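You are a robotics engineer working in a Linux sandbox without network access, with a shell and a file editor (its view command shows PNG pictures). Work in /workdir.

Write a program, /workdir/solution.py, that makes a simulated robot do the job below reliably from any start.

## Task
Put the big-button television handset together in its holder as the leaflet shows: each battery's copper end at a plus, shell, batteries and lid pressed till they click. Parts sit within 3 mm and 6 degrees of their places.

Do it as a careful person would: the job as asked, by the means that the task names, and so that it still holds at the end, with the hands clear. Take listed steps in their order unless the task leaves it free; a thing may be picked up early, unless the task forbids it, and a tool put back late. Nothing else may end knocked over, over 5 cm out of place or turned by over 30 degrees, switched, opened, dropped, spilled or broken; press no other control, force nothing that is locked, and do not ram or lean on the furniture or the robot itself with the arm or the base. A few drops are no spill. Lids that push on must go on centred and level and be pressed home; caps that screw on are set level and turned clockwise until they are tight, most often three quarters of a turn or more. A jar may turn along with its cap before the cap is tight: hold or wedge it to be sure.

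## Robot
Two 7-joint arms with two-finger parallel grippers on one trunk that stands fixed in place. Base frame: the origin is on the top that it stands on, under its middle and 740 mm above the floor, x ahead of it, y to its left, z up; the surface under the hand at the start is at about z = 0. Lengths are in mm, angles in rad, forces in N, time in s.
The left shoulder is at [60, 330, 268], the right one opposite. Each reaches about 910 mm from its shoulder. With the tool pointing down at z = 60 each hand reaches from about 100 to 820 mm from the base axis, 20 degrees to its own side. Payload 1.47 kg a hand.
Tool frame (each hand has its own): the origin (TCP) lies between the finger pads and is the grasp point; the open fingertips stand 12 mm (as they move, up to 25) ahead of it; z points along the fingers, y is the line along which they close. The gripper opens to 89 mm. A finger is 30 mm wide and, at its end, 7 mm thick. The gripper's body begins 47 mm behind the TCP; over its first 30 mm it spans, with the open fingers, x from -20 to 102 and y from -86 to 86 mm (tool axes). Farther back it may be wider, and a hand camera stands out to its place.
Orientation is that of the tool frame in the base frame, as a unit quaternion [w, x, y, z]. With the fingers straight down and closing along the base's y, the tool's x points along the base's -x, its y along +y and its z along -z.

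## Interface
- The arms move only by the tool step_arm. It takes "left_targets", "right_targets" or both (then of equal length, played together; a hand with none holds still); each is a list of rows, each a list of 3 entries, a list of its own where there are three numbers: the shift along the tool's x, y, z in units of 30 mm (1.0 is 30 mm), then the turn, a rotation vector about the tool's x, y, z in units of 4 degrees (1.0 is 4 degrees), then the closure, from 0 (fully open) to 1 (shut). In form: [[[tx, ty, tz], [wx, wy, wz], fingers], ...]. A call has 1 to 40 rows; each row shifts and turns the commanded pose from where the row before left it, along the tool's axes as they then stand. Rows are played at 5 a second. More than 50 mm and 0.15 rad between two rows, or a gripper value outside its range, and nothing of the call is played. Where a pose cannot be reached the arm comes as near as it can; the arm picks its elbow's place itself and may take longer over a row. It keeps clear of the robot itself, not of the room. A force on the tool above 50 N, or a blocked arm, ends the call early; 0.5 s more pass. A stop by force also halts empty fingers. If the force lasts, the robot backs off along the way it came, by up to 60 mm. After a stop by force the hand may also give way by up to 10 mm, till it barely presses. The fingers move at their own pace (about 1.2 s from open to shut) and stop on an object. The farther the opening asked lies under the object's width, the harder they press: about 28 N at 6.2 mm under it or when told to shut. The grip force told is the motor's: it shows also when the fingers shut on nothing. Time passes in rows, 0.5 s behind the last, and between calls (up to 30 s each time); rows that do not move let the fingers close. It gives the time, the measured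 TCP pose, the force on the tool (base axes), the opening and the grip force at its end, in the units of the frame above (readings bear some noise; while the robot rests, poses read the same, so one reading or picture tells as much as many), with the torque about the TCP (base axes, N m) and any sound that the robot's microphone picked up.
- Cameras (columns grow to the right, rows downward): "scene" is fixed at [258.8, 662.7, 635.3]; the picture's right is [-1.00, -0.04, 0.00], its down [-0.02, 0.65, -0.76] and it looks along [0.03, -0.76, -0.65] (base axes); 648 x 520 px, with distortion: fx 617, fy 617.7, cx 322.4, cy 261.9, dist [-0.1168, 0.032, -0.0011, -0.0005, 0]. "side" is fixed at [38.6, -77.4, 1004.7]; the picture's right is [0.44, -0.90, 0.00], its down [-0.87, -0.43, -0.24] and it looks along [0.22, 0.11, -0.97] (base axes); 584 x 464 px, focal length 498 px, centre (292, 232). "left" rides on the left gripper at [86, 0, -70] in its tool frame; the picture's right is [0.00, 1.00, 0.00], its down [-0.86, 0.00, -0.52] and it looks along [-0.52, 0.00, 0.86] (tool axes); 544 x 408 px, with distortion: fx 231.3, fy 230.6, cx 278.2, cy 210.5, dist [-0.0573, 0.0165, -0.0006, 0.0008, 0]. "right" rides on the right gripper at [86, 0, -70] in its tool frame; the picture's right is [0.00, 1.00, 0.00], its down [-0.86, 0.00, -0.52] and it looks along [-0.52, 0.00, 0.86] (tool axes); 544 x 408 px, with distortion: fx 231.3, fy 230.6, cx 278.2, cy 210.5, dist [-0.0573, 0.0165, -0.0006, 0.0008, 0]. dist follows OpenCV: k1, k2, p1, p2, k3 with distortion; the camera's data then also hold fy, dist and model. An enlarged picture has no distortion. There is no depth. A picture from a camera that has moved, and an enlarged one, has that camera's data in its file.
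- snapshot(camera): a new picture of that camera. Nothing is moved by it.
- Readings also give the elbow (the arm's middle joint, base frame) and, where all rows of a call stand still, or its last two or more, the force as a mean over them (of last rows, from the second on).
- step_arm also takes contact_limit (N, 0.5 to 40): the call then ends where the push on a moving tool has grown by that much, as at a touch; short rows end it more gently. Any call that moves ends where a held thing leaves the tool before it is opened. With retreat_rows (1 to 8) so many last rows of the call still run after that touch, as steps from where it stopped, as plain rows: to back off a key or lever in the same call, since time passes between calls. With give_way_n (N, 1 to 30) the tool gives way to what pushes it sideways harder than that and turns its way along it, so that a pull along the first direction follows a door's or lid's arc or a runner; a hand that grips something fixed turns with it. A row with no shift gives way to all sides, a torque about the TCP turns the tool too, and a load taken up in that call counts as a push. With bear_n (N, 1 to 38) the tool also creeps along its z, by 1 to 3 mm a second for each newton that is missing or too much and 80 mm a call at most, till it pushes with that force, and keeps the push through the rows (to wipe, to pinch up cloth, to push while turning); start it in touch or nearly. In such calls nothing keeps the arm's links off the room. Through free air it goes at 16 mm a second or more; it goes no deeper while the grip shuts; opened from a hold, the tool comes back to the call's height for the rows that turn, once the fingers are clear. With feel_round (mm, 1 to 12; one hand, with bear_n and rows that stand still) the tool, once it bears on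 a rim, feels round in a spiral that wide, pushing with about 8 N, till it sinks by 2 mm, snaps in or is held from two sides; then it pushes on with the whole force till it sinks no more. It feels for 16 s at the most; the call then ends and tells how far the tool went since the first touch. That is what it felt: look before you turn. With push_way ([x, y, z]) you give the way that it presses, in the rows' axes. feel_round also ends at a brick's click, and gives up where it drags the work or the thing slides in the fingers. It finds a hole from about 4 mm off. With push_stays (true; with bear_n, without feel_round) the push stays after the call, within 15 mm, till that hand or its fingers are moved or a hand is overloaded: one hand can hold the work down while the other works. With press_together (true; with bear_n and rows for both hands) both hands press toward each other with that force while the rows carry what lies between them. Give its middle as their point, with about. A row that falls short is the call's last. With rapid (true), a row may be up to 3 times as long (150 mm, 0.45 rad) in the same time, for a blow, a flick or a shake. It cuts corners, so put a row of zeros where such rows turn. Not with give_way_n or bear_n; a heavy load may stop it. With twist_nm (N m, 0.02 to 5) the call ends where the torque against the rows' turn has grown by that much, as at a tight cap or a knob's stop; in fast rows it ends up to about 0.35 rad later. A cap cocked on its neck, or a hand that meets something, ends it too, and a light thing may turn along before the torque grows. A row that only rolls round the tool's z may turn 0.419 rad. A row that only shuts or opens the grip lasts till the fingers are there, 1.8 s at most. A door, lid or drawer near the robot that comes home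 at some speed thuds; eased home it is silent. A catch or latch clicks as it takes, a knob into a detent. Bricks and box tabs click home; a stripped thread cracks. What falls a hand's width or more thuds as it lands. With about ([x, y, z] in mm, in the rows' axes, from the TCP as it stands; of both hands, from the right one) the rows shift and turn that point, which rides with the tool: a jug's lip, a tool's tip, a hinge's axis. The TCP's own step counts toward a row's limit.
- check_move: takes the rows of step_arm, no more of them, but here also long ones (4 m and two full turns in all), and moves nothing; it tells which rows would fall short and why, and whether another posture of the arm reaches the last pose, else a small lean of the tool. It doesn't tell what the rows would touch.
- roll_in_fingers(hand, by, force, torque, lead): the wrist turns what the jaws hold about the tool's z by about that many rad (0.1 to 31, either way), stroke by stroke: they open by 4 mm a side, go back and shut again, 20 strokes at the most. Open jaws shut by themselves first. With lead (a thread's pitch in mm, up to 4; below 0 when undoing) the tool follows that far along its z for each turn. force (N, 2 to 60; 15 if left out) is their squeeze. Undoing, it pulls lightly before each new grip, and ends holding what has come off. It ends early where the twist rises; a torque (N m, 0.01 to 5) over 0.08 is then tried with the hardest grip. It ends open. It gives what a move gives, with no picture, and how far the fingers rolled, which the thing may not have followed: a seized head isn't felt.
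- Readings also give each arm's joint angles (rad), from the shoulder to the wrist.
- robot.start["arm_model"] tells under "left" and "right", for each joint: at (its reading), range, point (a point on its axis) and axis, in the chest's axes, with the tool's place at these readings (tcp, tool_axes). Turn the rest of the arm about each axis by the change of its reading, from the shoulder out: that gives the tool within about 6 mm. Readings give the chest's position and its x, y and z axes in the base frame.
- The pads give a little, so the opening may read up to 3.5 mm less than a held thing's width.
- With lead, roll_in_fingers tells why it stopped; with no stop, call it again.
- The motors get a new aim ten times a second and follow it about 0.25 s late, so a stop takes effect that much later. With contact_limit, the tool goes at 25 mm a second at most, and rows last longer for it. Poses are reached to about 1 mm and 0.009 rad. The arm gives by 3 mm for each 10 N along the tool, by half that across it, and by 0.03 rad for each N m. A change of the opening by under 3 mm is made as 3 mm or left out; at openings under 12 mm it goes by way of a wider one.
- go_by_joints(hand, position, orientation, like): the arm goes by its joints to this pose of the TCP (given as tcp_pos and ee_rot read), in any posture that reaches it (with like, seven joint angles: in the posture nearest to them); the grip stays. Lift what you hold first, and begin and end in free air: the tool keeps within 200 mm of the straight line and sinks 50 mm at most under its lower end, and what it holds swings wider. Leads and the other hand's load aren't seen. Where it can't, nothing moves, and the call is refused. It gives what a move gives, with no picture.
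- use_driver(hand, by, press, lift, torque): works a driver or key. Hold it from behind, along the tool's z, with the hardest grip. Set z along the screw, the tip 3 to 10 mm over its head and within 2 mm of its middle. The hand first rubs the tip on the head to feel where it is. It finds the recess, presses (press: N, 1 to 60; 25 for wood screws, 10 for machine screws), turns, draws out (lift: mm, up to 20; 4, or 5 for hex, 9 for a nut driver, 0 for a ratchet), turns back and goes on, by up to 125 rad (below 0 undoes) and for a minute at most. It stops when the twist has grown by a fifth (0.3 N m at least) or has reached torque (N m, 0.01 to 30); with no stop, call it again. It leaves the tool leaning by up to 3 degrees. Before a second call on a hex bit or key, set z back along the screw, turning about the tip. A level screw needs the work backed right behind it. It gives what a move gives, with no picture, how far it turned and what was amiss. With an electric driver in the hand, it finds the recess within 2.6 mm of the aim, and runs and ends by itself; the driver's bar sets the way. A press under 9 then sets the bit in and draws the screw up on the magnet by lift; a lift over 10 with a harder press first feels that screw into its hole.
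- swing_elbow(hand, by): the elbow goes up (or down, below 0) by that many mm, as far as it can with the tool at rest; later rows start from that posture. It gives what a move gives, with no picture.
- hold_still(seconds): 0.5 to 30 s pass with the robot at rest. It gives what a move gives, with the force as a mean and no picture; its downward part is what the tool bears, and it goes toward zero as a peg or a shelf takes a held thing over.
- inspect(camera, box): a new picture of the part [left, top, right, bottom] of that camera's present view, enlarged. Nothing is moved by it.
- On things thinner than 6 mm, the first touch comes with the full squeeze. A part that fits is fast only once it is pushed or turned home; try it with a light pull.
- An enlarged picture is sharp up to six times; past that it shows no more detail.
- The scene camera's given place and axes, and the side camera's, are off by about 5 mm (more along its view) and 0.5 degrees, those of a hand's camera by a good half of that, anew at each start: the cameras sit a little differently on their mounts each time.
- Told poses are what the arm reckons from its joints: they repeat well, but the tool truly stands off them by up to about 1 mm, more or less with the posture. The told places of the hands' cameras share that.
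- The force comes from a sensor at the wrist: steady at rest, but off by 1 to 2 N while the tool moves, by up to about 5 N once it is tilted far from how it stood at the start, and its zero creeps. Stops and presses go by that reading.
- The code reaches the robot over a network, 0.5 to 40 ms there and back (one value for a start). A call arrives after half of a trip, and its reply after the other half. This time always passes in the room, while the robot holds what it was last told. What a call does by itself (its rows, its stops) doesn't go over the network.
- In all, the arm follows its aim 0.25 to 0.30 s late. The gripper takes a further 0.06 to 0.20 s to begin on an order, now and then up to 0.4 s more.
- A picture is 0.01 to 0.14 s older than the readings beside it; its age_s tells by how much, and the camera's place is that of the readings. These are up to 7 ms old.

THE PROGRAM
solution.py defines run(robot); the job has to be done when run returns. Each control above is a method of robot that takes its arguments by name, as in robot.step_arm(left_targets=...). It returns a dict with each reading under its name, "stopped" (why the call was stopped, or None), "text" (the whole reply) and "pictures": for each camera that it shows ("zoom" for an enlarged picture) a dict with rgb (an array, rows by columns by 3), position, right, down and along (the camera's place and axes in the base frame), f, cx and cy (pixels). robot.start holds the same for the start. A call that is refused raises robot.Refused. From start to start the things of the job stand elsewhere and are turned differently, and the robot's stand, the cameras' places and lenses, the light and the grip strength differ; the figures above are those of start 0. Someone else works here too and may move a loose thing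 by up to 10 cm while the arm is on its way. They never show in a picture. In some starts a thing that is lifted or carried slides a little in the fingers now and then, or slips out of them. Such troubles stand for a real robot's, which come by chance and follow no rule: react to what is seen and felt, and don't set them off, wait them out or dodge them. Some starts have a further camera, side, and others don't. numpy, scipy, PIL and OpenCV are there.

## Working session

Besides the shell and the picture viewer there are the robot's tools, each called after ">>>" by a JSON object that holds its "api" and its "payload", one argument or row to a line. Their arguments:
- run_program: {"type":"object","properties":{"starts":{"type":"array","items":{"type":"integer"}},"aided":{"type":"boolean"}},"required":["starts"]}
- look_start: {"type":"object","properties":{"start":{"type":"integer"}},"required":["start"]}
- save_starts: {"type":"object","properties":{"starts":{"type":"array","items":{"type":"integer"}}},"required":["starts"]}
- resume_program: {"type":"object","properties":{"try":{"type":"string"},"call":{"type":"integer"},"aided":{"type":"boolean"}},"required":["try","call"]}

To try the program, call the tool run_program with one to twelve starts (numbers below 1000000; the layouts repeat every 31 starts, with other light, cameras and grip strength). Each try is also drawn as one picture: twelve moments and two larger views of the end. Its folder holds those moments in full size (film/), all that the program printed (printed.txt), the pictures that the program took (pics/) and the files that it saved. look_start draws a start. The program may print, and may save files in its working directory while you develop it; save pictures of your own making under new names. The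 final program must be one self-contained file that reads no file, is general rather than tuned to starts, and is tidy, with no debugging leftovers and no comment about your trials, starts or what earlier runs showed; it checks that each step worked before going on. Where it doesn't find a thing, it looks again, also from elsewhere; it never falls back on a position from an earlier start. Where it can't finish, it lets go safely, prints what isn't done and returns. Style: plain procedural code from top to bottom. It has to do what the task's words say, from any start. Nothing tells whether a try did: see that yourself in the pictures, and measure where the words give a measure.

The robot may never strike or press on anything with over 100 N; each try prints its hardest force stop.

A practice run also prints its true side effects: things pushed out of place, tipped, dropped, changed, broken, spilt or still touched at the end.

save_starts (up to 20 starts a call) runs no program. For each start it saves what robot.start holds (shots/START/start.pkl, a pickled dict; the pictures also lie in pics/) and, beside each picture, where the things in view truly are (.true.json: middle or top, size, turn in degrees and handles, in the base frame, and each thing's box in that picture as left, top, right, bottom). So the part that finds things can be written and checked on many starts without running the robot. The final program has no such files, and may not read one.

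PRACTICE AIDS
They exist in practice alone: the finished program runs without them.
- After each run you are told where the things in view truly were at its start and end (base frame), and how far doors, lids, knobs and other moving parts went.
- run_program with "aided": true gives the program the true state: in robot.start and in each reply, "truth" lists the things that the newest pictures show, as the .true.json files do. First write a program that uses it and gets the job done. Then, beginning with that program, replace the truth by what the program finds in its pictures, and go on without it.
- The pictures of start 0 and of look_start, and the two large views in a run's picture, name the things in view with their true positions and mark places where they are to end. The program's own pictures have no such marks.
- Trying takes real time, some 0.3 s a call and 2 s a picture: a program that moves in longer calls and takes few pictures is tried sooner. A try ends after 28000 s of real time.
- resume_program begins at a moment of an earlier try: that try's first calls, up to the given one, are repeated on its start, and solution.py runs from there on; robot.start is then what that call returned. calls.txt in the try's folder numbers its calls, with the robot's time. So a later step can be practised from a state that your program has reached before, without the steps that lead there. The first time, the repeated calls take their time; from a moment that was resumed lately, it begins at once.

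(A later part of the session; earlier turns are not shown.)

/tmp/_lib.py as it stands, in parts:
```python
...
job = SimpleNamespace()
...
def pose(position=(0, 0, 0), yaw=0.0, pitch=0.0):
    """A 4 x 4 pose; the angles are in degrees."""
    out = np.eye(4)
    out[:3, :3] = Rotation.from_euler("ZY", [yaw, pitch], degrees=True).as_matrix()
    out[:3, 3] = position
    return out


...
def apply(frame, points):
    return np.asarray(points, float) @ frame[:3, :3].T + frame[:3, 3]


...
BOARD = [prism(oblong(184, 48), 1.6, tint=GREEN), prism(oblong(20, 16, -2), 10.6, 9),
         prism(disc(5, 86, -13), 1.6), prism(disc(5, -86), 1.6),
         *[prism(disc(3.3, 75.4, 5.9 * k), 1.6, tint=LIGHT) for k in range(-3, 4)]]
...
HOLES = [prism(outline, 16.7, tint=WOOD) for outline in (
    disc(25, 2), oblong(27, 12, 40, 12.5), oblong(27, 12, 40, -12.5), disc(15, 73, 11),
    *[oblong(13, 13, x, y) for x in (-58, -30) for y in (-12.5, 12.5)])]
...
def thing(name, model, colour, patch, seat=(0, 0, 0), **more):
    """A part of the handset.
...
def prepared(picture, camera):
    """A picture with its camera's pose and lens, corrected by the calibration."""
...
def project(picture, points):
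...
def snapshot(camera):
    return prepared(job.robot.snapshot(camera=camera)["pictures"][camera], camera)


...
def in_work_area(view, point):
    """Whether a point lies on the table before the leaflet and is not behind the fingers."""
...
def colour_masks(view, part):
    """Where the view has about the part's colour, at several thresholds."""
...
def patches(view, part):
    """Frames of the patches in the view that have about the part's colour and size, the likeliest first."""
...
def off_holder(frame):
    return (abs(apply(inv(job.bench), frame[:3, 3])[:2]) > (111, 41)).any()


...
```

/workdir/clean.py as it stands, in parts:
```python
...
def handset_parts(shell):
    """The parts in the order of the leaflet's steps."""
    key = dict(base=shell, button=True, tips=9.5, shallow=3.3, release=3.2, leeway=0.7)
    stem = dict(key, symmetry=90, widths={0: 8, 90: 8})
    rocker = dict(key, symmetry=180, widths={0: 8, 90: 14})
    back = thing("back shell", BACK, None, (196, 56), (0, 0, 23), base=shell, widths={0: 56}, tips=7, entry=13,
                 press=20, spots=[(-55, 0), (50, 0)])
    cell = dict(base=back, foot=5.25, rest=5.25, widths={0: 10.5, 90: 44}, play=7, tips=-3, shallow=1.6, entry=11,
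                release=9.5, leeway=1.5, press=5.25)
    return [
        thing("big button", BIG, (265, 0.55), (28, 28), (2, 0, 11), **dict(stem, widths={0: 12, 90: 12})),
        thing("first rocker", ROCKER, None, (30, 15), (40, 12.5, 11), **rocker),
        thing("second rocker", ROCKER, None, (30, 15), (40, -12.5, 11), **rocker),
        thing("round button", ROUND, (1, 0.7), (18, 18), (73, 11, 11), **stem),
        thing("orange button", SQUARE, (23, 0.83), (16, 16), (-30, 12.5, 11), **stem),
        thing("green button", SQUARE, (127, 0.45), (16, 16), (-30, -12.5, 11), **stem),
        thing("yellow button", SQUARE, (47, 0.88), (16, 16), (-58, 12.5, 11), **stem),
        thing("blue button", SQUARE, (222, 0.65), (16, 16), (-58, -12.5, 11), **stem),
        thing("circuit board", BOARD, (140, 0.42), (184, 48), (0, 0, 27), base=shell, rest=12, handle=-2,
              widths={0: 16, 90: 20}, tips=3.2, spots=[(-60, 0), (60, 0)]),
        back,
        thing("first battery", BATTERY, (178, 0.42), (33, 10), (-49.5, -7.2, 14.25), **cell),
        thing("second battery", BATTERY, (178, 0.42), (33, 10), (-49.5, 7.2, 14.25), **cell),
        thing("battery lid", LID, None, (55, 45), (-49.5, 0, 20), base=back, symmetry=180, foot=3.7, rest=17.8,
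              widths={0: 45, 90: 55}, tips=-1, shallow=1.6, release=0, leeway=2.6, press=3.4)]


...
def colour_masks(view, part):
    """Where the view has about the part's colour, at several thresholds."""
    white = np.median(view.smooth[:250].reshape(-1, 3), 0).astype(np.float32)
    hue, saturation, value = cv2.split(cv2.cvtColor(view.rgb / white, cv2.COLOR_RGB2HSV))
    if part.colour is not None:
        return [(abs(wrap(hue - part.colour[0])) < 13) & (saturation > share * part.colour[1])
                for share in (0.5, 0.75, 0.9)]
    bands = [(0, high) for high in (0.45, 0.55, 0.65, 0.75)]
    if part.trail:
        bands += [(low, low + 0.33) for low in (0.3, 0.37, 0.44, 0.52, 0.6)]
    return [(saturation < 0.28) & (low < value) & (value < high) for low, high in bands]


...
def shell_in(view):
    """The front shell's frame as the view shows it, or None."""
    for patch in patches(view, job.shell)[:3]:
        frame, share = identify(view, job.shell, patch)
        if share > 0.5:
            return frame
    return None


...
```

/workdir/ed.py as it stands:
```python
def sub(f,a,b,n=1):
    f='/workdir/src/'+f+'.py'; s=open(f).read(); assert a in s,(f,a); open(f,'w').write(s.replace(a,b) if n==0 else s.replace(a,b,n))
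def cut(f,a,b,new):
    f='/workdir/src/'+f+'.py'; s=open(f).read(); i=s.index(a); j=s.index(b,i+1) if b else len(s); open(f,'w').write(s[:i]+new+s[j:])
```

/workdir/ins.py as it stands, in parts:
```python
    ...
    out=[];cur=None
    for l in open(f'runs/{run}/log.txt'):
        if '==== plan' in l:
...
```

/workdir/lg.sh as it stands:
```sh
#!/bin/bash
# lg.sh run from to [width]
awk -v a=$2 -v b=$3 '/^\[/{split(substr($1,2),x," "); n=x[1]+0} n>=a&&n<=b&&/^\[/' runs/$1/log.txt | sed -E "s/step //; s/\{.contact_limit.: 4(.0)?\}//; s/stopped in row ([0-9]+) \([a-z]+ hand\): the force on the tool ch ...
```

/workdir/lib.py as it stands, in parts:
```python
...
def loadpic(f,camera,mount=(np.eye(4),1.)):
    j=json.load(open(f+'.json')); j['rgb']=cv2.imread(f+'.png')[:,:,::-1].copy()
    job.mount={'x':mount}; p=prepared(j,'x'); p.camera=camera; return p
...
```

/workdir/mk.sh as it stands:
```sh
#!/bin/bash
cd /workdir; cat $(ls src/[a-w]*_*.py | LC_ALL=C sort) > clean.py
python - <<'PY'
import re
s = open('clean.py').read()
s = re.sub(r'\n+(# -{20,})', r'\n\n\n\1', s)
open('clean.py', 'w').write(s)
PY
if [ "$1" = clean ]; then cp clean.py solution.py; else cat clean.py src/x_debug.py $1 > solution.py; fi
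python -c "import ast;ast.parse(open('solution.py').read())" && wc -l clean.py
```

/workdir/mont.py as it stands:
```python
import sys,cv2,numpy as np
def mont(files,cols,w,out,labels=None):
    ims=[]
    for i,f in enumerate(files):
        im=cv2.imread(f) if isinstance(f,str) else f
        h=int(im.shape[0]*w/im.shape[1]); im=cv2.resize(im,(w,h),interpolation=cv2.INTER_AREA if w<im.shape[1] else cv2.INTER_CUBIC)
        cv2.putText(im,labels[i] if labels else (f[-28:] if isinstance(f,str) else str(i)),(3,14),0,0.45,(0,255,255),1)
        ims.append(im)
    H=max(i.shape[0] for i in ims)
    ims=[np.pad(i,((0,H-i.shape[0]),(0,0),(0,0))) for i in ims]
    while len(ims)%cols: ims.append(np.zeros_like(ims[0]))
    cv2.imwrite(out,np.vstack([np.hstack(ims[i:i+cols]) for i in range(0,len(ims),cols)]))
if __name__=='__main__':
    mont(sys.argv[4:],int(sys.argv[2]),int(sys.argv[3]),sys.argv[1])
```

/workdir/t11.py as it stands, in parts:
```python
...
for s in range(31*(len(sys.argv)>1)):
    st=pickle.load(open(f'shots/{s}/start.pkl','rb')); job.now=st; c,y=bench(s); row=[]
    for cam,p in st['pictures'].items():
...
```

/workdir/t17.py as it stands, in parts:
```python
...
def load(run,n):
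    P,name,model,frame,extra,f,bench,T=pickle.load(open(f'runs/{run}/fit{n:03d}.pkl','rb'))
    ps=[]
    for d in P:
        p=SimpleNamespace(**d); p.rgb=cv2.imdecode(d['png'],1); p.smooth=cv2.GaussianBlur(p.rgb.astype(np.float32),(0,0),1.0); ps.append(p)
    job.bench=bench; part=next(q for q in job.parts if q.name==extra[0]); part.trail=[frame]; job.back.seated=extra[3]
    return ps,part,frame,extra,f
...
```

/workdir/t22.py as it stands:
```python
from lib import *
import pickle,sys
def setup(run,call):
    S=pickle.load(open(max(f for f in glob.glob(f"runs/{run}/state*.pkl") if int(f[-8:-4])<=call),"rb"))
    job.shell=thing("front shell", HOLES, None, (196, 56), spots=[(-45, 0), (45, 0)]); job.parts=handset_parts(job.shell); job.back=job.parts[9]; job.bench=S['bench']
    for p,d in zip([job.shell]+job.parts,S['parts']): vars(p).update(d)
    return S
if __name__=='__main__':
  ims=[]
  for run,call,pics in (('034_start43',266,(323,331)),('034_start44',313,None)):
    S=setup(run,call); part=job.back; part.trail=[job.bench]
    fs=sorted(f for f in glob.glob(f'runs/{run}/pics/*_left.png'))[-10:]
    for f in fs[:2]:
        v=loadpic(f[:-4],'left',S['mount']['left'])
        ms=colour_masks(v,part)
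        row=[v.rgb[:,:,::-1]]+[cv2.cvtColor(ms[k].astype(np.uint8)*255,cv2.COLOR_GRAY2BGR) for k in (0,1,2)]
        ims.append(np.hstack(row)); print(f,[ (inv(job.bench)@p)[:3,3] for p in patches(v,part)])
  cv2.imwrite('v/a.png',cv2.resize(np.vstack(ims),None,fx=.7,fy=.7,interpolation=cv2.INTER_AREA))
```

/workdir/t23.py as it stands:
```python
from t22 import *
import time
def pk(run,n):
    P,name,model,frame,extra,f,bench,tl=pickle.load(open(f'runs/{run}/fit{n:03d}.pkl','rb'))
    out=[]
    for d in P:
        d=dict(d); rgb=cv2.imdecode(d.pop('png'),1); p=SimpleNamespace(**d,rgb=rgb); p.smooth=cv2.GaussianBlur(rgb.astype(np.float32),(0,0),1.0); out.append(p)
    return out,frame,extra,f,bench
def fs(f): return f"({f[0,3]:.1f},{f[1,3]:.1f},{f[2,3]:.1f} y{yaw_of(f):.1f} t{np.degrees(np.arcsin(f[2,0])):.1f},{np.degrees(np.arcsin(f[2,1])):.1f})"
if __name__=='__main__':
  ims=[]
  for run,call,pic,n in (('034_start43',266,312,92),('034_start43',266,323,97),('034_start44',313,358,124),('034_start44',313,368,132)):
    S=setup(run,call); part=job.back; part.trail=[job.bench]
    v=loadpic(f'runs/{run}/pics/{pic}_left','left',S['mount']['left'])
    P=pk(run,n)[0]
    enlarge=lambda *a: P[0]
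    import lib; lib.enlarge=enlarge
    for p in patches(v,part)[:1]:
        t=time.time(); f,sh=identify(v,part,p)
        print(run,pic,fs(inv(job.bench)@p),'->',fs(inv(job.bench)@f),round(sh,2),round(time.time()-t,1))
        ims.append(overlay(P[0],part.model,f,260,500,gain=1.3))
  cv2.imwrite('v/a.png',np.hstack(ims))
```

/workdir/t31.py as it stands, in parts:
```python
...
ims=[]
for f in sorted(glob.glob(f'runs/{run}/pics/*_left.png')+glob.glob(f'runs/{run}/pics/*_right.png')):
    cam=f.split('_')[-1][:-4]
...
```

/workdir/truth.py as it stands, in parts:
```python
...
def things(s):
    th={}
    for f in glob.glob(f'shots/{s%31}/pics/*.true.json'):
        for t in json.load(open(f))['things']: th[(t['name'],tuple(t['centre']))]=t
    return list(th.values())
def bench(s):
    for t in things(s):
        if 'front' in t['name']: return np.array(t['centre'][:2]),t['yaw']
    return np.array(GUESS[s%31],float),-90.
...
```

View /workdir/v/a.png

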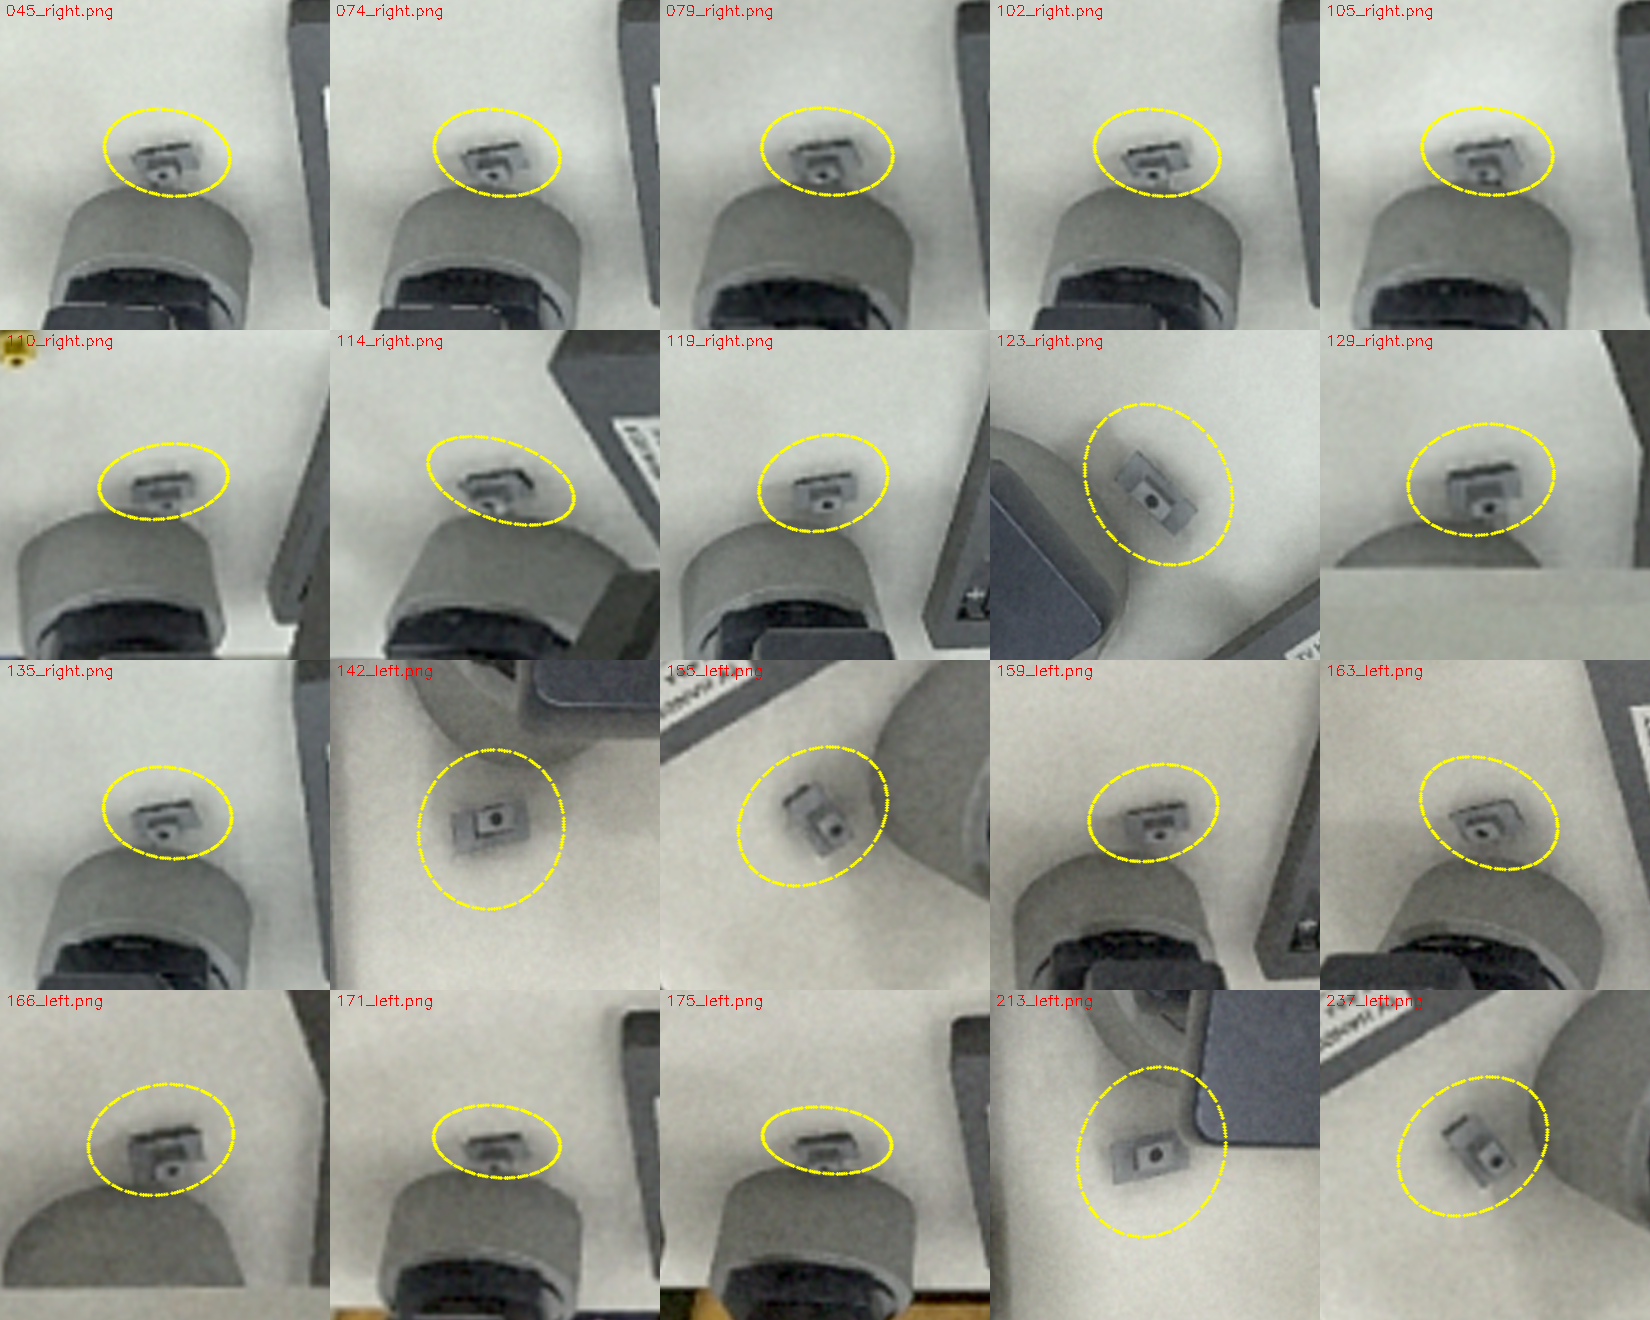

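```bash
cd /workdir; cat > t32.py <<'EOF'
from t23 import *
run='054_start107'
S=setup(run,100); part=job.parts[2]; part.place=None; part.trail=[]
true=pose((73,-13,0),102)
rows=[]
for n in ('045_right','119_right','123_right','142_left','155_left'):
    cam=n.split('_')[-1]
    V=loadpic(f'runs/{run}/pics/{n}',cam,S['mount'][cam]); u=project(V,apply(true,(0,0,7))).astype(int)
    ms=colour_masks(V,part)
    c=lambda im: cv2.resize(im[max(u[1]-35,0):u[1]+35,u[0]-35:u[0]+35],(200,200),interpolation=cv2.INTER_NEAREST)
    rows.append(np.hstack([c(V.rgb[:,:,::-1])]+[c(cv2.cvtColor(m.astype(np.uint8)*255,cv2.COLOR_GRAY2BGR)) for m in ms]))
    white = np.median(V.smooth[:250].reshape(-1, 3), 0); print(n,white,in_work_area(V,true[:3,3]))
cv2.imwrite('v/a.png',np.vstack(rows))
EOF
rm -f v/a.png; python t32.py; cat ds.py | head -40; ls shots | wc -l; ls
```

```text
045_right [154.95 160.42 151.31] True
119_right [143.1  148.18 139.33] True
123_right [123.94 125.13 109.87] True
142_left [135.52 134.44 123.34] True
155_left [135.29 133.54 123.16] True
import pickle,numpy as np,cv2
from mont import mont
STARTS=[3,4,7,12,13,14,17,21,24,30]
def data(s): return pickle.load(open(f'runs/008_start{s}/data.pkl','rb'))
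def br(rgb): return (np.clip(rgb[:,:,::-1]/255*1.3,0,1)**0.7*255).astype(np.uint8).copy()
31
cal0.npy
cal1.py
cal2.py
calL.npy
calR.npy
clean.py
drop.py
drop_b.py
drop_o.py
ds.py
e1.py
ed.py
exp1.py
fit0.py
fv.py
ins.py
lg.sh
lib.py
lib0.py
m2.py
mk.sh
mont.py
mounts.pkl
old_collect.py
pics
rect.py
rs.py
runs
shots
solution.py
solution_044.py
src
src_011
src_016
src_021
src_026
src_034
src_044
start0
t1.py
t10.py
t11.py
t12.py
t13.py
t14.py
t15.py
t16.py
t17.py
t18.py
t19.py
t2.py
t20.py
t21.py
t22.py
t23.py
t24.py
t3.py
t30.py
t31.py
t32.py
t4.py
t5.py
t6.py
t7.py
t8.py
t9.py
truth.py
v
```

View /workdir/v/a.png

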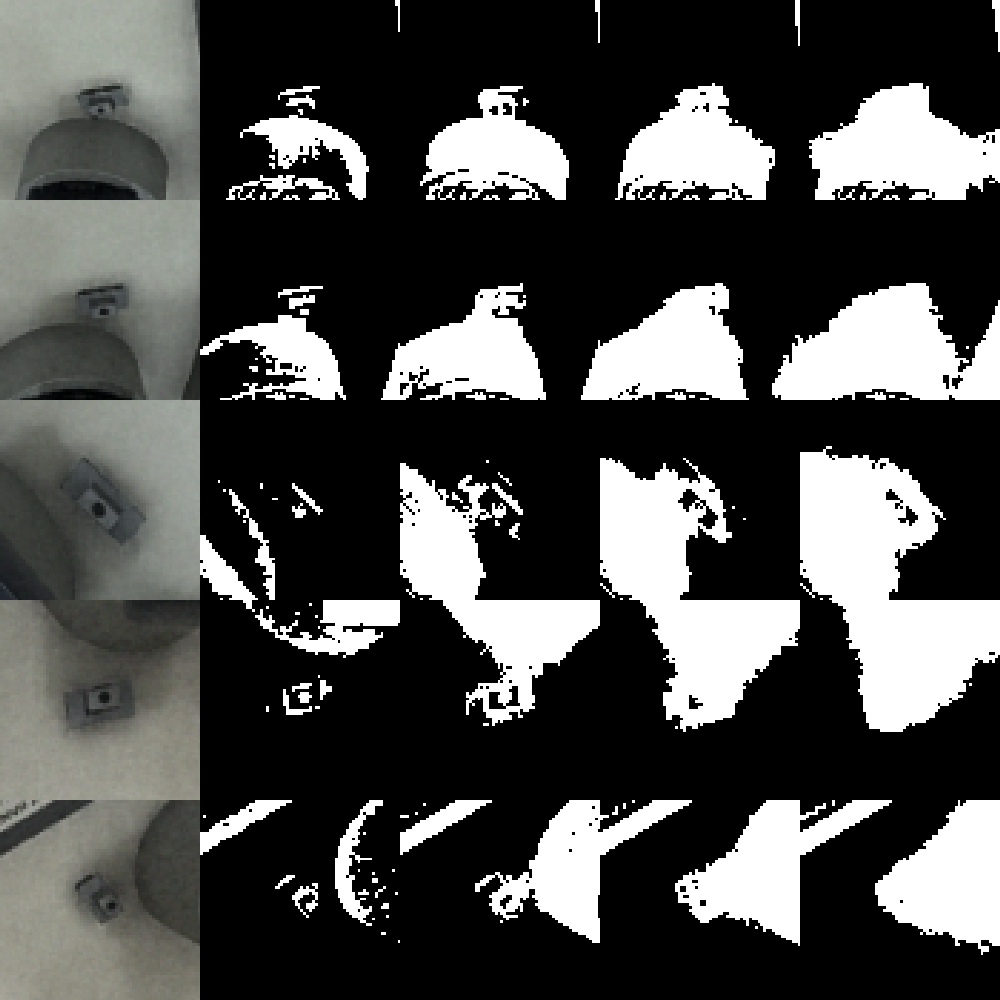

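```bash
cd /workdir; cat > t33.py <<'EOF'
from t23 import *
import re,lib
from concurrent.futures import ProcessPoolExecutor
old=colour_masks
def new(view,part):
    ms=old(view,part)
    if part.colour is None:
        white = np.median(view.smooth[:250].reshape(-1, 3), 0)
        red,_,blue=cv2.split(view.smooth/white)
        ms=ms+[(blue>k*red)&(blue<0.9) for k in K]
    return ms
def one(run):
    out=[]
    log=open(f'runs/{run}/log.txt').read()
    pl={}
    for m in re.finditer(r'\[(\d+) \d+s\] ==== plan (first rocker|second rocker|battery lid|back shell) \w+ \d+ \(.*?\) +\(([-\d.]+),([-\d.]+),([-\d.]+) y([-\d.]+)',log):
        pl.setdefault(m[2],(int(m[1]),pose([float(m[k]) for k in (3,4,5)],float(m[6]))))
    S=setup(run,70); job.leaflet_end=-300
    if run=='054_start107': pl['second rocker']=(150,inv(job.bench)@pose((73,-13,0),102))
    for f in sorted(glob.glob(f'runs/{run}/pics/*_left.png')+glob.glob(f'runs/{run}/pics/*_right.png'),key=lambda f:int(f.split('/')[-1].split('_')[0])):
        n,cam=f.split('/')[-1][:-4].split('_'); n=int(n)
        if cam not in S['mount'] or n<28: continue
        V=loadpic(f[:-4],cam,S['mount'][cam])
        for part in job.parts:
            if part.name in pl and n<pl[part.name][0]*1.1:
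                true=job.bench@pl[part.name][1]; u=project(V,true[:3,3]); part.trail=[]
                if 25<u[0]<520 and 25<u[1]<270:
                    r=[]
                    for cm in (old,new):
                        lib.colour_masks=cm; ps=patches(V,part); ps=[p for p in ps if off_holder(p)]
                        r.append((next((i for i,p in enumerate(ps) if norm(p[:2,3]-true[:2,3])<14),-1),len(ps)))
                    out.append((run,n,part.name,r))
    return out
runs=[r[5:] for r in sorted(glob.glob('runs/054_*')+glob.glob('runs/040_*')+glob.glob('runs/045_*'))]
for K in ((1.1,),(1.07,1.14),(1.06,1.12,1.2)):
    with ProcessPoolExecutor(8) as ex: R=sum(ex.map(one,runs),[])
    print(K)
    for name in ('rocker','lid','back'):
        rr=[x for x in R if name in x[2]]
        for k in (0,1): print('  ',name,len(rr),'found',sum(0<=x[3][k][0]<4 for x in rr),'late',sum(x[3][k][0]>=4 for x in rr),'mean patches %.1f'%np.mean([x[3][k][1] for x in rr]))
    print([(x[0][-3:],x[1],x[3][1][0]) for x in R if x[0]=='054_start107' and 'second r' in x[2]])
print([(x[0][-3:],x[1],x[2][-6:],x[3]) for x in R if not 0<=x[3][1][0]<4 and x[0]!='054_start107'])
EOF
python t33.py
```

```text
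(1.1,)
   rocker 52 found 38 late 0 mean patches 2.4
   rocker 52 found 38 late 4 mean patches 4.9
   lid 50 found 42 late 0 mean patches 1.1
   lid 50 found 44 late 0 mean patches 1.2
   back 36 found 27 late 0 mean patches 0.8
   back 36 found 30 late 0 mean patches 1.3
[('107', 45, -1), ('107', 74, 2), ('107', 102, -1), ('107', 110, 2), ('107', 114, -1), ('107', 119, -1), ('107', 123, -1), ('107', 142, 1), ('107', 155, -1), ('107', 159, -1), ('107', 163, 1)]
(1.07, 1.14)
   rocker 52 found 38 late 0 mean patches 2.4
   rocker 52 found 48 late 2 mean patches 5.9
   lid 50 found 42 late 0 mean patches 1.1
   lid 50 found 46 late 0 mean patches 1.3
   back 36 found 27 late 0 mean patches 0.8
   back 36 found 31 late 0 mean patches 1.2
[('107', 45, 2), ('107', 74, 2), ('107', 102, 1), ('107', 110, 3), ('107', 114, 2), ('107', 119, 0), ('107', 123, 1), ('107', 142, 0), ('107', 155, 1), ('107', 159, 1), ('107', 163, 1)]
(1.06, 1.12, 1.2)
   rocker 52 found 38 late 0 mean patches 2.4
   rocker 52 found 49 late 0 mean patches 6.2
   lid 50 found 42 late 0 mean patches 1.1
   lid 50 found 46 late 0 mean patches 1.3
   back 36 found 27 late 0 mean patches 0.8
   back 36 found 31 late 0 mean patches 1.2
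[('107', 45, 2), ('107', 74, 2), ('107', 102, 2), ('107', 110, -1), ('107', 114, 2), ('107', 119, 0), ('107', 123, 0), ('107', 142, 0), ('107', 155, 1), ('107', 159, 1), ('107', 163, 2)]
[('t63', 59, 'rocker', [(-1, 4), (-1, 7)]), ('t70', 247, ' shell', [(-1, 0), (-1, 1)]), ('t70', 319, ' shell', [(-1, 0), (-1, 1)]), ('t74', 77, 'rocker', [(-1, 3), (-1, 7)]), ('t79', 117, ' shell', [(-1, 0), (-1, 1)]), ('102', 88, ' shell', [(-1, 0), (-1, 1)]), ('103', 147, ' shell', [(-1, 0), (-1, 0)]), ('104', 39, 'ry lid', [(-1, 1), (-1, 2)]), ('104', 99, 'ry lid', [(-1, 2), (-1, 3)]), ('108', 44, 'ry lid', [(-1, 0), (-1, 0)]), ('109', 229, 'ry lid', [(-1, 2), (-1, 2)])]
```

```bash
cd /workdir; python - <<'EOF'
s=open('t33.py').read()
s=s.replace("ms=ms+[(blue>k*red)&(blue<0.9) for k in K]","sat=cv2.cvtColor((view.rgb/white).astype(np.float32),cv2.COLOR_RGB2HSV)[...,1]; ms=ms+[(blue>k*red)&(blue<0.9)&(sat<SAT) for k in K]")
s=s.replace("for K in ((1.1,),(1.07,1.14),(1.06,1.12,1.2)):","for K,SAT in (((1.07,1.14),0.28),((1.07,1.14),0.36),((1.06,1.11,1.16),0.33)):")
open('t33.py','w').write(s)
EOF
python t33.py
```

```text
(1.07, 1.14)
   rocker 52 found 38 late 0 mean patches 2.4
   rocker 52 found 50 late 0 mean patches 3.4
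   lid 50 found 42 late 0 mean patches 1.1
   lid 50 found 46 late 0 mean patches 1.2
   back 36 found 27 late 0 mean patches 0.8
   back 36 found 31 late 0 mean patches 0.9
[('107', 45, 0), ('107', 74, 0), ('107', 102, 0), ('107', 110, 0), ('107', 114, 0), ('107', 119, 0), ('107', 123, 0), ('107', 142, 0), ('107', 155, 0), ('107', 159, 1), ('107', 163, 0)]
(1.07, 1.14)
   rocker 52 found 38 late 0 mean patches 2.4
   rocker 52 found 50 late 0 mean patches 4.1
   lid 50 found 42 late 0 mean patches 1.1
   lid 50 found 46 late 0 mean patches 1.2
   back 36 found 27 late 0 mean patches 0.8
   back 36 found 31 late 0 mean patches 0.9
[('107', 45, 0), ('107', 74, 1), ('107', 102, 0), ('107', 110, 1), ('107', 114, 0), ('107', 119, 0), ('107', 123, 0), ('107', 142, 0), ('107', 155, 0), ('107', 159, 1), ('107', 163, 0)]
(1.06, 1.11, 1.16)
   rocker 52 found 38 late 0 mean patches 2.4
   rocker 52 found 49 late 0 mean patches 3.9
   lid 50 found 42 late 0 mean patches 1.1
   lid 50 found 46 late 0 mean patches 1.3
   back 36 found 27 late 0 mean patches 0.8
   back 36 found 31 late 0 mean patches 0.9
[('107', 45, 0), ('107', 74, 1), ('107', 102, 0), ('107', 110, -1), ('107', 114, 0), ('107', 119, 0), ('107', 123, 0), ('107', 142, 0), ('107', 155, 0), ('107', 159, 2), ('107', 163, 0)]
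[('t63', 59, 'rocker', [(-1, 4), (-1, 7)]), ('t70', 247, ' shell', [(-1, 0), (-1, 0)]), ('t70', 319, ' shell', [(-1, 0), (-1, 0)]), ('t74', 77, 'rocker', [(-1, 3), (-1, 5)]), ('t79', 117, ' shell', [(-1, 0), (-1, 0)]), ('102', 88, ' shell', [(-1, 0), (-1, 0)]), ('103', 147, ' shell', [(-1, 0), (-1, 0)]), ('104', 39, 'ry lid', [(-1, 1), (-1, 1)]), ('104', 99, 'ry lid', [(-1, 2), (-1, 3)]), ('108', 44, 'ry lid', [(-1, 0), (-1, 1)]), ('109', 229, 'ry lid', [(-1, 2), (-1, 2)])]
```

```bash
cd /workdir; python - <<'EOF'
from ed import *
sub('e_find','''    """Where the view has about the part's colour, at several thresholds."""''','''    """Where the view has about the part's colour, at several thresholds; the grey parts are a little bluish."""''')
sub('e_find','''    return [(saturation < 0.28) & (low < value) & (value < high) for low, high in bands]
''','''    red, _, blue = cv2.split(view.smooth / white)
    shades = [(low < value) & (value < high) for low, high in bands]
    shades += [(blue > ratio * red) & (blue < 0.9) for ratio in (1.07, 1.14)]
    return [(saturation < 0.28) & shade for shade in shades]
''')
EOF
cat > t34.py <<'EOF'
from t23 import *
import json,lib
job.shell=thing("front shell", HOLES, None, (196, 56), spots=[(-45, 0), (45, 0)]); job.bench=None
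new=colour_masks
for d in sorted(glob.glob('shots/*'),key=lambda d:int(d[6:])):
    st=pickle.load(open(d+'/start.pkl','rb')); job.now=dict(st); job.mount={}
    T=None
    for f in glob.glob(d+'/pics/*.true.json'):
        j=json.load(open(f)); j=j if isinstance(j,list) else j.get('things',j)
        for t in j:
            if 'front shell' in str(t.get('name')): T=np.array(t.get('middle') or t.get('top'))
    row=[]
    for name in ('scene','right','left','side'):
        if name in st['pictures'] and T is not None:
            V=prepared(st['pictures'][name],name); r=[]
            for cm in (lambda v,p:new(v,p)[:-2],new):
                lib.colour_masks=cm; ps=patches(V,job.shell)
                r.append(next((i for i,p in enumerate(ps) if norm(p[:2,3]-T[:2])<25),'-'))
            row.append(f'{r[0]}{r[1]}')
    print(d[6:],*row,end=' | ')
EOF
python t34.py; ./mk.sh
```

```text
1310 clean.pyTraceback (most recent call last):
  File "/workdir/t34.py", line 18, in <module>
    r.append(next((i for i,p in enumerate(ps) if norm(p[:2,3]-T[:2])<25),'-'))
             ~~~~^^^^^^^^^^^^^^^^^^^^^^^^^^^^^^^^^^^^^^^^^^^^^^^^^^^^^^^^^^^^
  File "/workdir/t34.py", line 18, in <genexpr>
    r.append(next((i for i,p in enumerate(ps) if norm(p[:2,3]-T[:2])<25),'-'))
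                                                              ~^^^^
IndexError: too many indices for array: array is 0-dimensional, but 1 were indexed
```

>>> {"api": "run_program", "payload": {
  "starts": [107]
}}

```text
start 107: the program ran to its end; ended at 577 s after 396 calls; force stops 0; side effects: none; picture: runs/055_start107/film.png
truly, at the start (base frame, mm): round button middle [339.0, 78.0, 8.0], turned -100.0 degrees; rocker button middle [73.0, -13.0, 8.0], turned 102.0 degrees; rocker button middle [378.0, 99.0, 8.0], turned 108.0 degrees; big round button middle [282.0, 107.0, 8.0], turned -55.0 degrees; square button middle [519.0, 143.0, 8.0], turned 141.0 degrees; square button middle [228.0, -56.0, 8.0], turned 175.0 degrees; square button middle [172.0, 63.0, 8.0], turned -81.0 degrees; square button middle [402.0, 40.0, 8.0], turned -172.0 degrees; circuit board middle [419.0, -149.0, 17.0], turned -90.0 degrees; handset back shell middle [69.0, -108.0, 10.0], turned 4.0 degrees; copper-ended battery middle [201.0, -258.0, 13.0], turned 61.0 degrees; copper-ended battery middle [176.0, -343.0, 5.0], turned -27.0 degrees; battery lid middle [332.0, -259.0, 18.0], turned -83.0 degrees; handset leaflet middle [570.0, -110.0, 133.0], turned -94.0 degrees; router middle [524.0, -388.0, 80.0], turned -90.0 degrees; battery rest middle [282.0, -265.0, 9.0], turned -83.0 degrees
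truly, at the end (base frame, mm): round button middle [316.0, -163.0, 19.0], turned -103.0 degrees; rocker button middle [318.0, -130.0, 19.0], turned 90.0 degrees; rocker button middle [293.0, -130.0, 19.0], turned 90.0 degrees; big round button middle [305.0, -92.0, 19.0], turned -93.0 degrees; square button middle [318.0, -60.0, 19.0], turned 90.0 degrees; square button middle [293.0, -60.0, 19.0], turned 180.0 degrees; square button middle [318.0, -32.0, 19.0], turned -90.0 degrees; square button middle [293.0, -32.0, 19.0], turned 180.0 degrees; circuit board middle [306.0, -90.0, 32.0], turned -90.0 degrees; handset back shell middle [306.0, -90.0, 33.0], turned -90.0 degrees; copper-ended battery middle [298.0, -41.0, 37.0], turned -90.0 degrees; copper-ended battery middle [312.0, -41.0, 37.0], turned 91.0 degrees; battery lid middle [305.0, -41.0, 43.0], turned -89.0 degrees; network plug middle [360.0, -573.0, 7.0], turned -90.0 degrees; video lead middle [244.0, -455.0, 3.0]; video plug middle [358.0, -507.0, 6.0], turned -90.0 degrees
74 down first rocker; 139 down orange; 292 gras first battery; 305 gras first battery; 324 down first battery; 357 down second battery; The handset is put together.
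396 go ;
```

```bash
cd /workdir; grep -n "ROUND\|plan round" runs/055_start107/log.txt | cut -c1-170; n=$(grep "plan round" runs/055_start107/log.txt | head -1 | sed -E 's/^\[([0-9]+).*/\1/'); ./lg.sh 055_start107 $n $((n+14)) 150; sed -i "s/T=np.array(t.get('middle') or t.get('top'))/print(t); raise SystemExit/" t34.py; python t34.py; cat fv.py
```

```text
41:[42 44s] fit#22 identify ROUND 0.98 (-167.84,34.59,0.14 y170.41 t0.0,-0.0) d (0.14,0.91,0.01 y17.17 t0.0,-0.0)
114:[113 132s] ==== plan round button right 90 (0, 0, 0)  (-167.84,34.59,0.14 y170.41 t0.0,-0.0)
116:[115 134s] fit#55 locate ROUND 0.87 (-167.62,34.70,0.15 y171.00 t0.0,-0.0) d (-0.20,-0.15,0.00 y0.60 t-0.0,-0.0)
120:[119 142s] fit#56 sits_well ROUND 0.73 (72.90,9.97,21.23 y179.97 t-0.1,0.3) d (0.12,-0.13,-0.00 y0.00 t0.0,0.0)
129:[127 163s] fit#59 shows_seated ROUND 0.90 (73.68,11.20,11.01 y-179.68 t0.0,0.0) d (-0.75,0.30,0.02 y0.33 t0.0,0.0)
209:[204 266s] fit#84 shows_seated ROUND 0.89 (73.55,11.00,11.03 y-179.75 t-0.0,0.0) d (-0.64,0.07,0.03 y0.22 t-0.0,0.0)
[113 132s] ==== plan round button right 90 (0, 0, 0) (-167.84,34.59,0.14 y170.41 t0.0,-0.0)
[114 134s] r go/hover 7 (-168.03,33.69,69.93 y-99.44 t0.1,0.1) F [-0.7 0.1 0.2] o 27.6 J0.7,0.3,0.3 
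[115 134s] fit#55 locate ROUND 0.87 (-167.62,34.70,0.15 y171.00 t0.0,-0.0) d (-0.20,-0.15,0.00 y0.60 t-0.0,-0.0)
[116 137s] r creep/grasp 13 (-168.13,33.89,35.03 y-98.87 t0.1,0.1) F [-0.4 0.1 -0.1] o 21.6 J0.7,0.4,0.3 
[117 139s] r set_opening/holding/gras 1 (-168.13,33.89,35.13 y-98.87 t0.1,0.1) F [-0.6 0. 0.1] o 7.6 J0.7,0.4,0.3 
[118 142s] r go/put_in 15 (72.95,9.23,56.13 y-90.04 t-0.3,0.1) F [-0.9 -0.1 -0.4] o 7.6 J0.4,-0.2,0.1 
[119 142s] fit#56 sits_well ROUND 0.73 (72.90,9.97,21.23 y179.97 t-0.1,0.3) d (0.12,-0.13,-0.00 y0.00 t0.0,0.0)
[120 142s] fit#57 measure_base shell 0.59 (-0.07,0.51,-0.01 y-0.01 t0.0,0.0) d (0.17,0.88,-0.00 y0.02 t-0.0,0.0)
[120 142s] fit#58 measure_base shell 0.65 (0.02,0.55,-0.01 y-0.04 t0.0,0.0) d (0.27,-0.08,-0.00 y-0.01 t-0.0,0.0)
[121 144s] r creep/lower_in 5 (72.96,11.03,50.73 y-90.04 t0.1,0.0) F [-1. -0.6 0.7] o 7.6 J0.4,-0.2,0.2 TOUCH 5
[122 158s] r bear/lower_in 5 (74.36,10.23,45.93 y-89.35 t0.0,-1.1) F [-0.7 0.5 0.7] o 7.6 J0.4,-0.2,0.1 {'bear_n': 6, 'feel_round': 3} stopped in row 
[123 159s] r slide/lift/lower_in 2 (74.36,10.03,48.93 y-89.35 t0.0,-1.1) F [-1.1 0.4 -0.7] o 7.6 J0.4,-0.2,0.1 
[124 160s] r set_opening/let_go/put_i 1 (74.26,10.03,48.93 y-89.35 t0.0,-1.1) F [-0.9 -0.2 -0.2] o 15.5 J0.4,-0.2,0.1 
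[125 162s] r slide/lift/let_go 4 (74.56,10.43,78.63 y-89.46 t0.0,-1.1) F [-0.6 -0.3 -0.2] o 15.5 J0.4,-0.3,0.1 
[126 163s] r go/hover 2 (72.46,11.83,81.23 y-89.92 t0.1,-0.2) F [-0.4 0. -0.2] o 31.6 J0.4,-0.3,0.2 
[127 163s] fit#59 shows_seated ROUND 0.90 (73.68,11.20,11.01 y-179.68 t0.0,0.0) d (-0.75,0.30,0.02 y0.33 t0.0,0.0)
{'name': 'handset front shell', 'centre': [355.0, -40.0, 24.0], 'size': [196.0, 56.0, 19.0], 'yaw': -90.0, 'tilt': 0, 'foot_top_z': [14.0, 33.0], 'box': [296, 174, 391, 236]}
import sys
from mont import mont
d=sys.argv[1]; ns=sys.argv[4:]
mont([f'runs/{d}/fit{int(n):03d}.jpg' for n in ns],int(sys.argv[2]),int(sys.argv[3]),'v/a.png',ns)
```

```bash
cd /workdir; sed -i "s/print(t); raise SystemExit/T=np.array(t['centre'])/" t34.py; python t34.py; echo; ./lg.sh 055_start107 209 292 125 | grep -v "fit#"; cat > solution.py <<'EOF'
def run(robot):
    for k in range(3):
        r=robot.snapshot(camera="right")
        print([(t['name'][:5],t['yaw']) for t in r.get('truth',[]) if 'round' in t['name']])
        robot.hold_still(seconds=30)
EOF
```

```text
0 00 00 00 00 | 1 00 00 -- 00 | 2 00 00 00 00 | 3 00 00 00 00 | 4 00 00 00 00 | 5 00 00 00 00 | 6 00 00 -- 00 | 7 00 00 00 00 | 8 00 00 00 00 | 9 00 00 00 00 | 10 00 00 00 00 | 11 | 12 00 -- -- 00 | 13 | 14 | 15 00 00 -- 00 | 16 -- 00 00 00 | 17 00 00 00 00 | 18 | 19 00 00 00 00 | 20 00 00 00 00 | 21 | 22 00 00 00 00 | 23 00 00 00 00 | 24 00 00 -- 00 | 25 01 00 00 00 | 26 | 27 00 00 00 00 | 28 00 00 00 00 | 29 00 00 00 00 | 30 00 00 00 00 | 
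[210 268s] r go/look_down 4 (0.12,-39.02,241.23 y-90.04 t-15.1,0.0) F [-0.6 0.1 -0.5] o 88.8 J0.4,-0.4,0.3 
[213 269s] r go/look_down 4 (-0.20,76.48,254.03 y-90.04 t-0.2,-0.1) F [-0.4 0.1 -0.3] o 88.8 J0.3,-0.3,0.3 
[216 271s] r go/look_down 5 (-190.71,61.40,241.33 y-90.11 t-14.8,0.4) F [-0.6 0. 0. ] o 88.8 J0.5,0.4,0.4 
[219 274s] r go/look_down 9 (189.76,21.36,241.23 y-90.13 t-14.9,0.1) F [-0.4 0.1 -0.5] o 88.8 J0.1,-0.5,0.0 
[222 276s] r go/look_down 9 (-170.31,-89.41,242.13 y-90.02 t-14.9,0.1) F [-0.3 -0.1 -0.3] o 88.8 J0.4,-0.0,0.7 
[225 279s] r go/look_down 9 (-10.06,-178.71,241.33 y-30.01 t-14.9,0.1) F [-0.6 0.1 -0.5] o 88.8 J0.7,-0.6,0.5 
[228 280s] swin r straighten/go/look_down 0 (-10.36,-178.41,241.33 y-30.11 t-14.9,0.1) F [-0.3 0.1 -0.3] o 88.8 J0.8,-0.6,0.4
[229 283s] r go/look_down 13 (-201.20,80.01,249.63 y-89.82 t15.1,0.1) F [-0.1 0.2 0.2] o 88.8 J0.6,0.2,0.5 
[232 285s] r go/look_down 6 (0.06,15.88,254.03 y-90.04 t-0.1,-0.3) F [-0.3 0. -0.4] o 88.8 J0.5,-0.4,0.2 
[235 285s] ==== plan circuit board right 0 (0, 0, 0) (58.94,114.32,12.10 y-0.42 t-0.0,-0.0)
[236 289s] r go/hover 13 (-2.35,0.28,90.93 y0.29 t0.0,-0.2) F [-0.7 0.3 -0.1] o 60.1 J0.7,-0.2,0.0 
[239 291s] r go/hover 5 (57.42,115.14,75.83 y-0.12 t-0.0,-0.2) F [-0.3 0.3 -0.2] o 36.0 J0.6,0.1,-0.1 
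[242 294s] r creep/grasp 13 (56.82,113.74,40.93 y-0.68 t-0.0,-0.2) F [-0.2 0.3 -0.3] o 30.0 J0.6,0.1,-0.1 
[243 296s] r set_opening/holding/gras 1 (56.82,113.84,41.03 y-0.68 t-0.0,-0.2) F [-0.1 0.5 -0.2] o 16.0 J0.6,0.1,-0.1 
[244 298s] r go/put_in 10 (-1.25,-0.02,67.23 y0.04 t0.2,0.2) F [-0.2 0.3 -0.4] o 16.0 J0.7,-0.1,0.1 
[247 300s] r creep/lower_in 7 (-2.05,0.08,56.13 y0.04 t0.1,0.2) F [-0.2 0.4 1.7] o 16.0 J0.7,-0.1,0.1 
[248 301s] r set_opening/let_go/put_i 1 (-1.95,-0.02,55.13 y0.37 t-0.0,0.2) F [-0.2 0.1 -0.1] o 23.9 J0.7,-0.1,0.1 
[249 303s] r slide/lift/let_go 4 (-1.75,-0.02,85.33 y0.37 t0.1,0.2) F [-0.4 0.3 -0.1] o 23.9 J0.7,-0.2,0.1 
[250 304s] r go/hover 2 (-1.75,-0.12,90.63 y0.37 t0.1,0.2) F [-0.5 0.3 -0.2] o 40.0 J0.7,-0.2,0.1 
[253 304s] ==== plan back shell right 0 (0, 0, 0) (17.78,-235.44,0.08 y93.97 t0.1,-0.0)
[254 305s] r go/hover 2 (0.65,0.38,85.93 y0.37 t0.1,0.2) F [-0.4 0.3 0. ] o 60.1 J0.7,-0.2,0.1 
[257 309s] r go/hover 14 (18.20,-235.53,64.33 y93.75 t0.3,-0.1) F [-0.1 0.3 0. ] o 76.0 J1.5,-0.6,0.1 
[260 313s] r creep/grasp 14 (17.90,-235.93,28.43 y93.75 t0.3,-0.1) F [-0.7 0.3 0. ] o 70.0 J1.5,-0.4,0.1 
[261 315s] r set_opening/holding/gras 1 (17.80,-235.83,28.53 y94.09 t0.3,-0.1) F [-0.4 0. -0.1] o 56.0 J1.5,-0.4,0.1 
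[262 319s] r go/put_in 17 (0.55,0.18,69.53 y0.13 t0.1,0.1) F [-0.4 0.2 -0.7] o 56.0 J0.7,-0.1,0.0 
[265 321s] r creep/lower_in 10 (0.05,0.58,56.63 y0.13 t0.4,0.1) F [-0.7 0. 0.2] o 56.0 J0.7,-0.1,0.0 TOUCH 9
[266 328s] r bear/lower_in 5 (1.85,0.68,52.73 y0.45 t0.3,-0.2) F [-0.9 2.1 0.1] o 56.0 J0.7,-0.1,0.0 {'bear_n': 6, 'feel_roun
[267 329s] r set_opening/let_go/put_i 1 (1.95,0.68,52.63 y0.45 t0.3,-0.2) F [-0.5 0.1 -0.3] o 64.0 J0.7,-0.1,0.0 
[268 331s] r slide/lift/let_go 4 (1.95,0.78,82.83 y0.45 t0.3,-0.2) F [-0.3 0.2 -0.3] o 64.0 J0.7,-0.2,0.0 
[269 332s] r go/hover 2 (-0.05,1.08,86.43 y-0.04 t-0.2,0.0) F [-0.4 -0.2 -0.2] o 79.9 J0.7,-0.2,0.0 
[272 334s] r set_opening/touch/press_ 1 (-0.05,1.18,86.23 y-0.04 t-0.1,-0.1) F [-0.4 -0.2 -0.3] o 0.0 J0.7,-0.2,0.0 
[273 335s] r go/touch 3 (2.65,0.58,110.83 y0.45 t-0.2,-0.0) F [-0.5 0. -0.5] o 0.0 J0.7,-0.2,0.0 
[274 338s] r creep/touch/press_home 15 (2.15,1.08,68.83 y0.45 t-0.1,-0.1) F [-0.8 -0.1 0.1] o 0.0 J0.7,-0.1,0.0 TOUCH 15
[275 341s] r bear/press_home 8 (1.55,1.48,68.13 y0.45 t0.0,-0.2) F [-5.5 -1.9 12.3] o 0.0 J0.7,-0.1,0.1 {'bear_n': 12} 
[276 343s] r bear/press_home 8 (1.75,1.28,67.13 y0.61 t-0.1,-0.1) F [-8. -4.5 20.2] o 0.0 J0.7,-0.1,0.1 {'bear_n': 22} {'hear
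[277 344s] r slide/lift/press_home 4 (1.95,0.88,88.83 y0.45 t-0.2,-0.0) F [-0.6 0. -0.5] o 0.0 J0.7,-0.2,0.1 
[279 348s] r go/look_down 16 (-49.14,20.51,113.53 y90.09 t-14.9,0.1) F [-0.4 0.1 -0.4] o 88.8 J0.8,-0.2,0.1 
[281 348s] plus 0.48076573
[281 348s] plus -0.45914578
[282 348s] ==== plan first battery right 180 (-22, 0, 0) (173.53,-109.41,5.39 y150.63 t-0.0,0.0)
[283 358s] r go/hover 37 (-49.16,-6.69,94.13 y-179.63 t0.3,0.2) F [-0.7 0. -0.1] o 60.1 J0.6,-0.1,0.3 
[285 363s] r go/hover 24 (165.18,-105.02,64.33 y-29.48 t-21.9,0.0) F [-0.4 0.3 -0.1] o 30.8 J0.9,-0.5,-0.3 
[287 363s] ==== plan first battery right 270 (35, 0, 0) (169.42,-105.22,13.40 y150.77 t0.0,-0.0)
[288 370s] r go/hover 13 (-49.36,-6.69,93.03 y-89.35 t-0.1,-0.0) F [-0.3 0.2 -0.3] o 60.1 J0.9,-0.1,-0.0 
[290 377s] r go/hover 32 (175.99,-93.83,66.03 y60.52 t34.9,0.2) F [-0.3 -0.1 -0.2] o 64.0 J1.0,-0.5,-1.1 
[292 381s] r creep/grasp 13 (177.69,-89.83,35.43 y60.55 t34.9,0.1) F [-0.5 -0.2 0.4] o 50.8 J1.2,-0.4,-1.3 TOUCH 11
[292 381s] !!!! FAILED grasp first battery
```

```bash
cd /workdir; grep "BOARD" runs/055_start107/log.txt | cut -c1-150; grep -c "identify BOARD" runs/054_*/log.txt; for r in runs/054_*; do grep "identify BOARD" $r/log.txt | head -3 | awk '{printf "%s %s; ", $1, $6}'; echo; done; cat > solution.py <<'EOF'
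def run(robot):
    pass
EOF
```

```text
[234 285s] fit#89 identify BOARD 0.98 (58.94,114.32,12.10 y-0.42 t-0.0,-0.0) d (-0.73,0.36,-0.03 y179.75 t-0.0,-0.0)
[241 291s] fit#92 locate BOARD 0.93 (59.27,113.62,12.04 y-0.37 t-0.0,0.0) d (0.34,-0.71,-0.06 y0.06 t-0.0,0.0)
[246 298s] fit#93 sits_well BOARD 0.83 (0.48,0.10,38.33 y0.14 t-0.1,0.2) d (-0.64,0.04,-0.00 y0.10 t0.0,-0.0)
[252 304s] fit#94 shows_seated BOARD 0.90 (0.05,0.34,27.01 y0.57 t0.0,0.0) d (-0.47,0.22,0.00 y0.34 t0.0,0.0)
runs/054_start100/log.txt:1
runs/054_start102/log.txt:1
runs/054_start103/log.txt:1
runs/054_start104/log.txt:1
runs/054_start107/log.txt:1
runs/054_start108/log.txt:1
runs/054_start109/log.txt:1
runs/054_start111/log.txt:1
runs/054_start112/log.txt:1
runs/054_start113/log.txt:1
[84 0.95; 
[53 0.97; 
[83 0.96; 
[44 0.90; 
[116 0.78; 
[97 0.98; 
[200 0.95; 
[104 0.95; 
[86 0.91; 
[81 1.00; 
```

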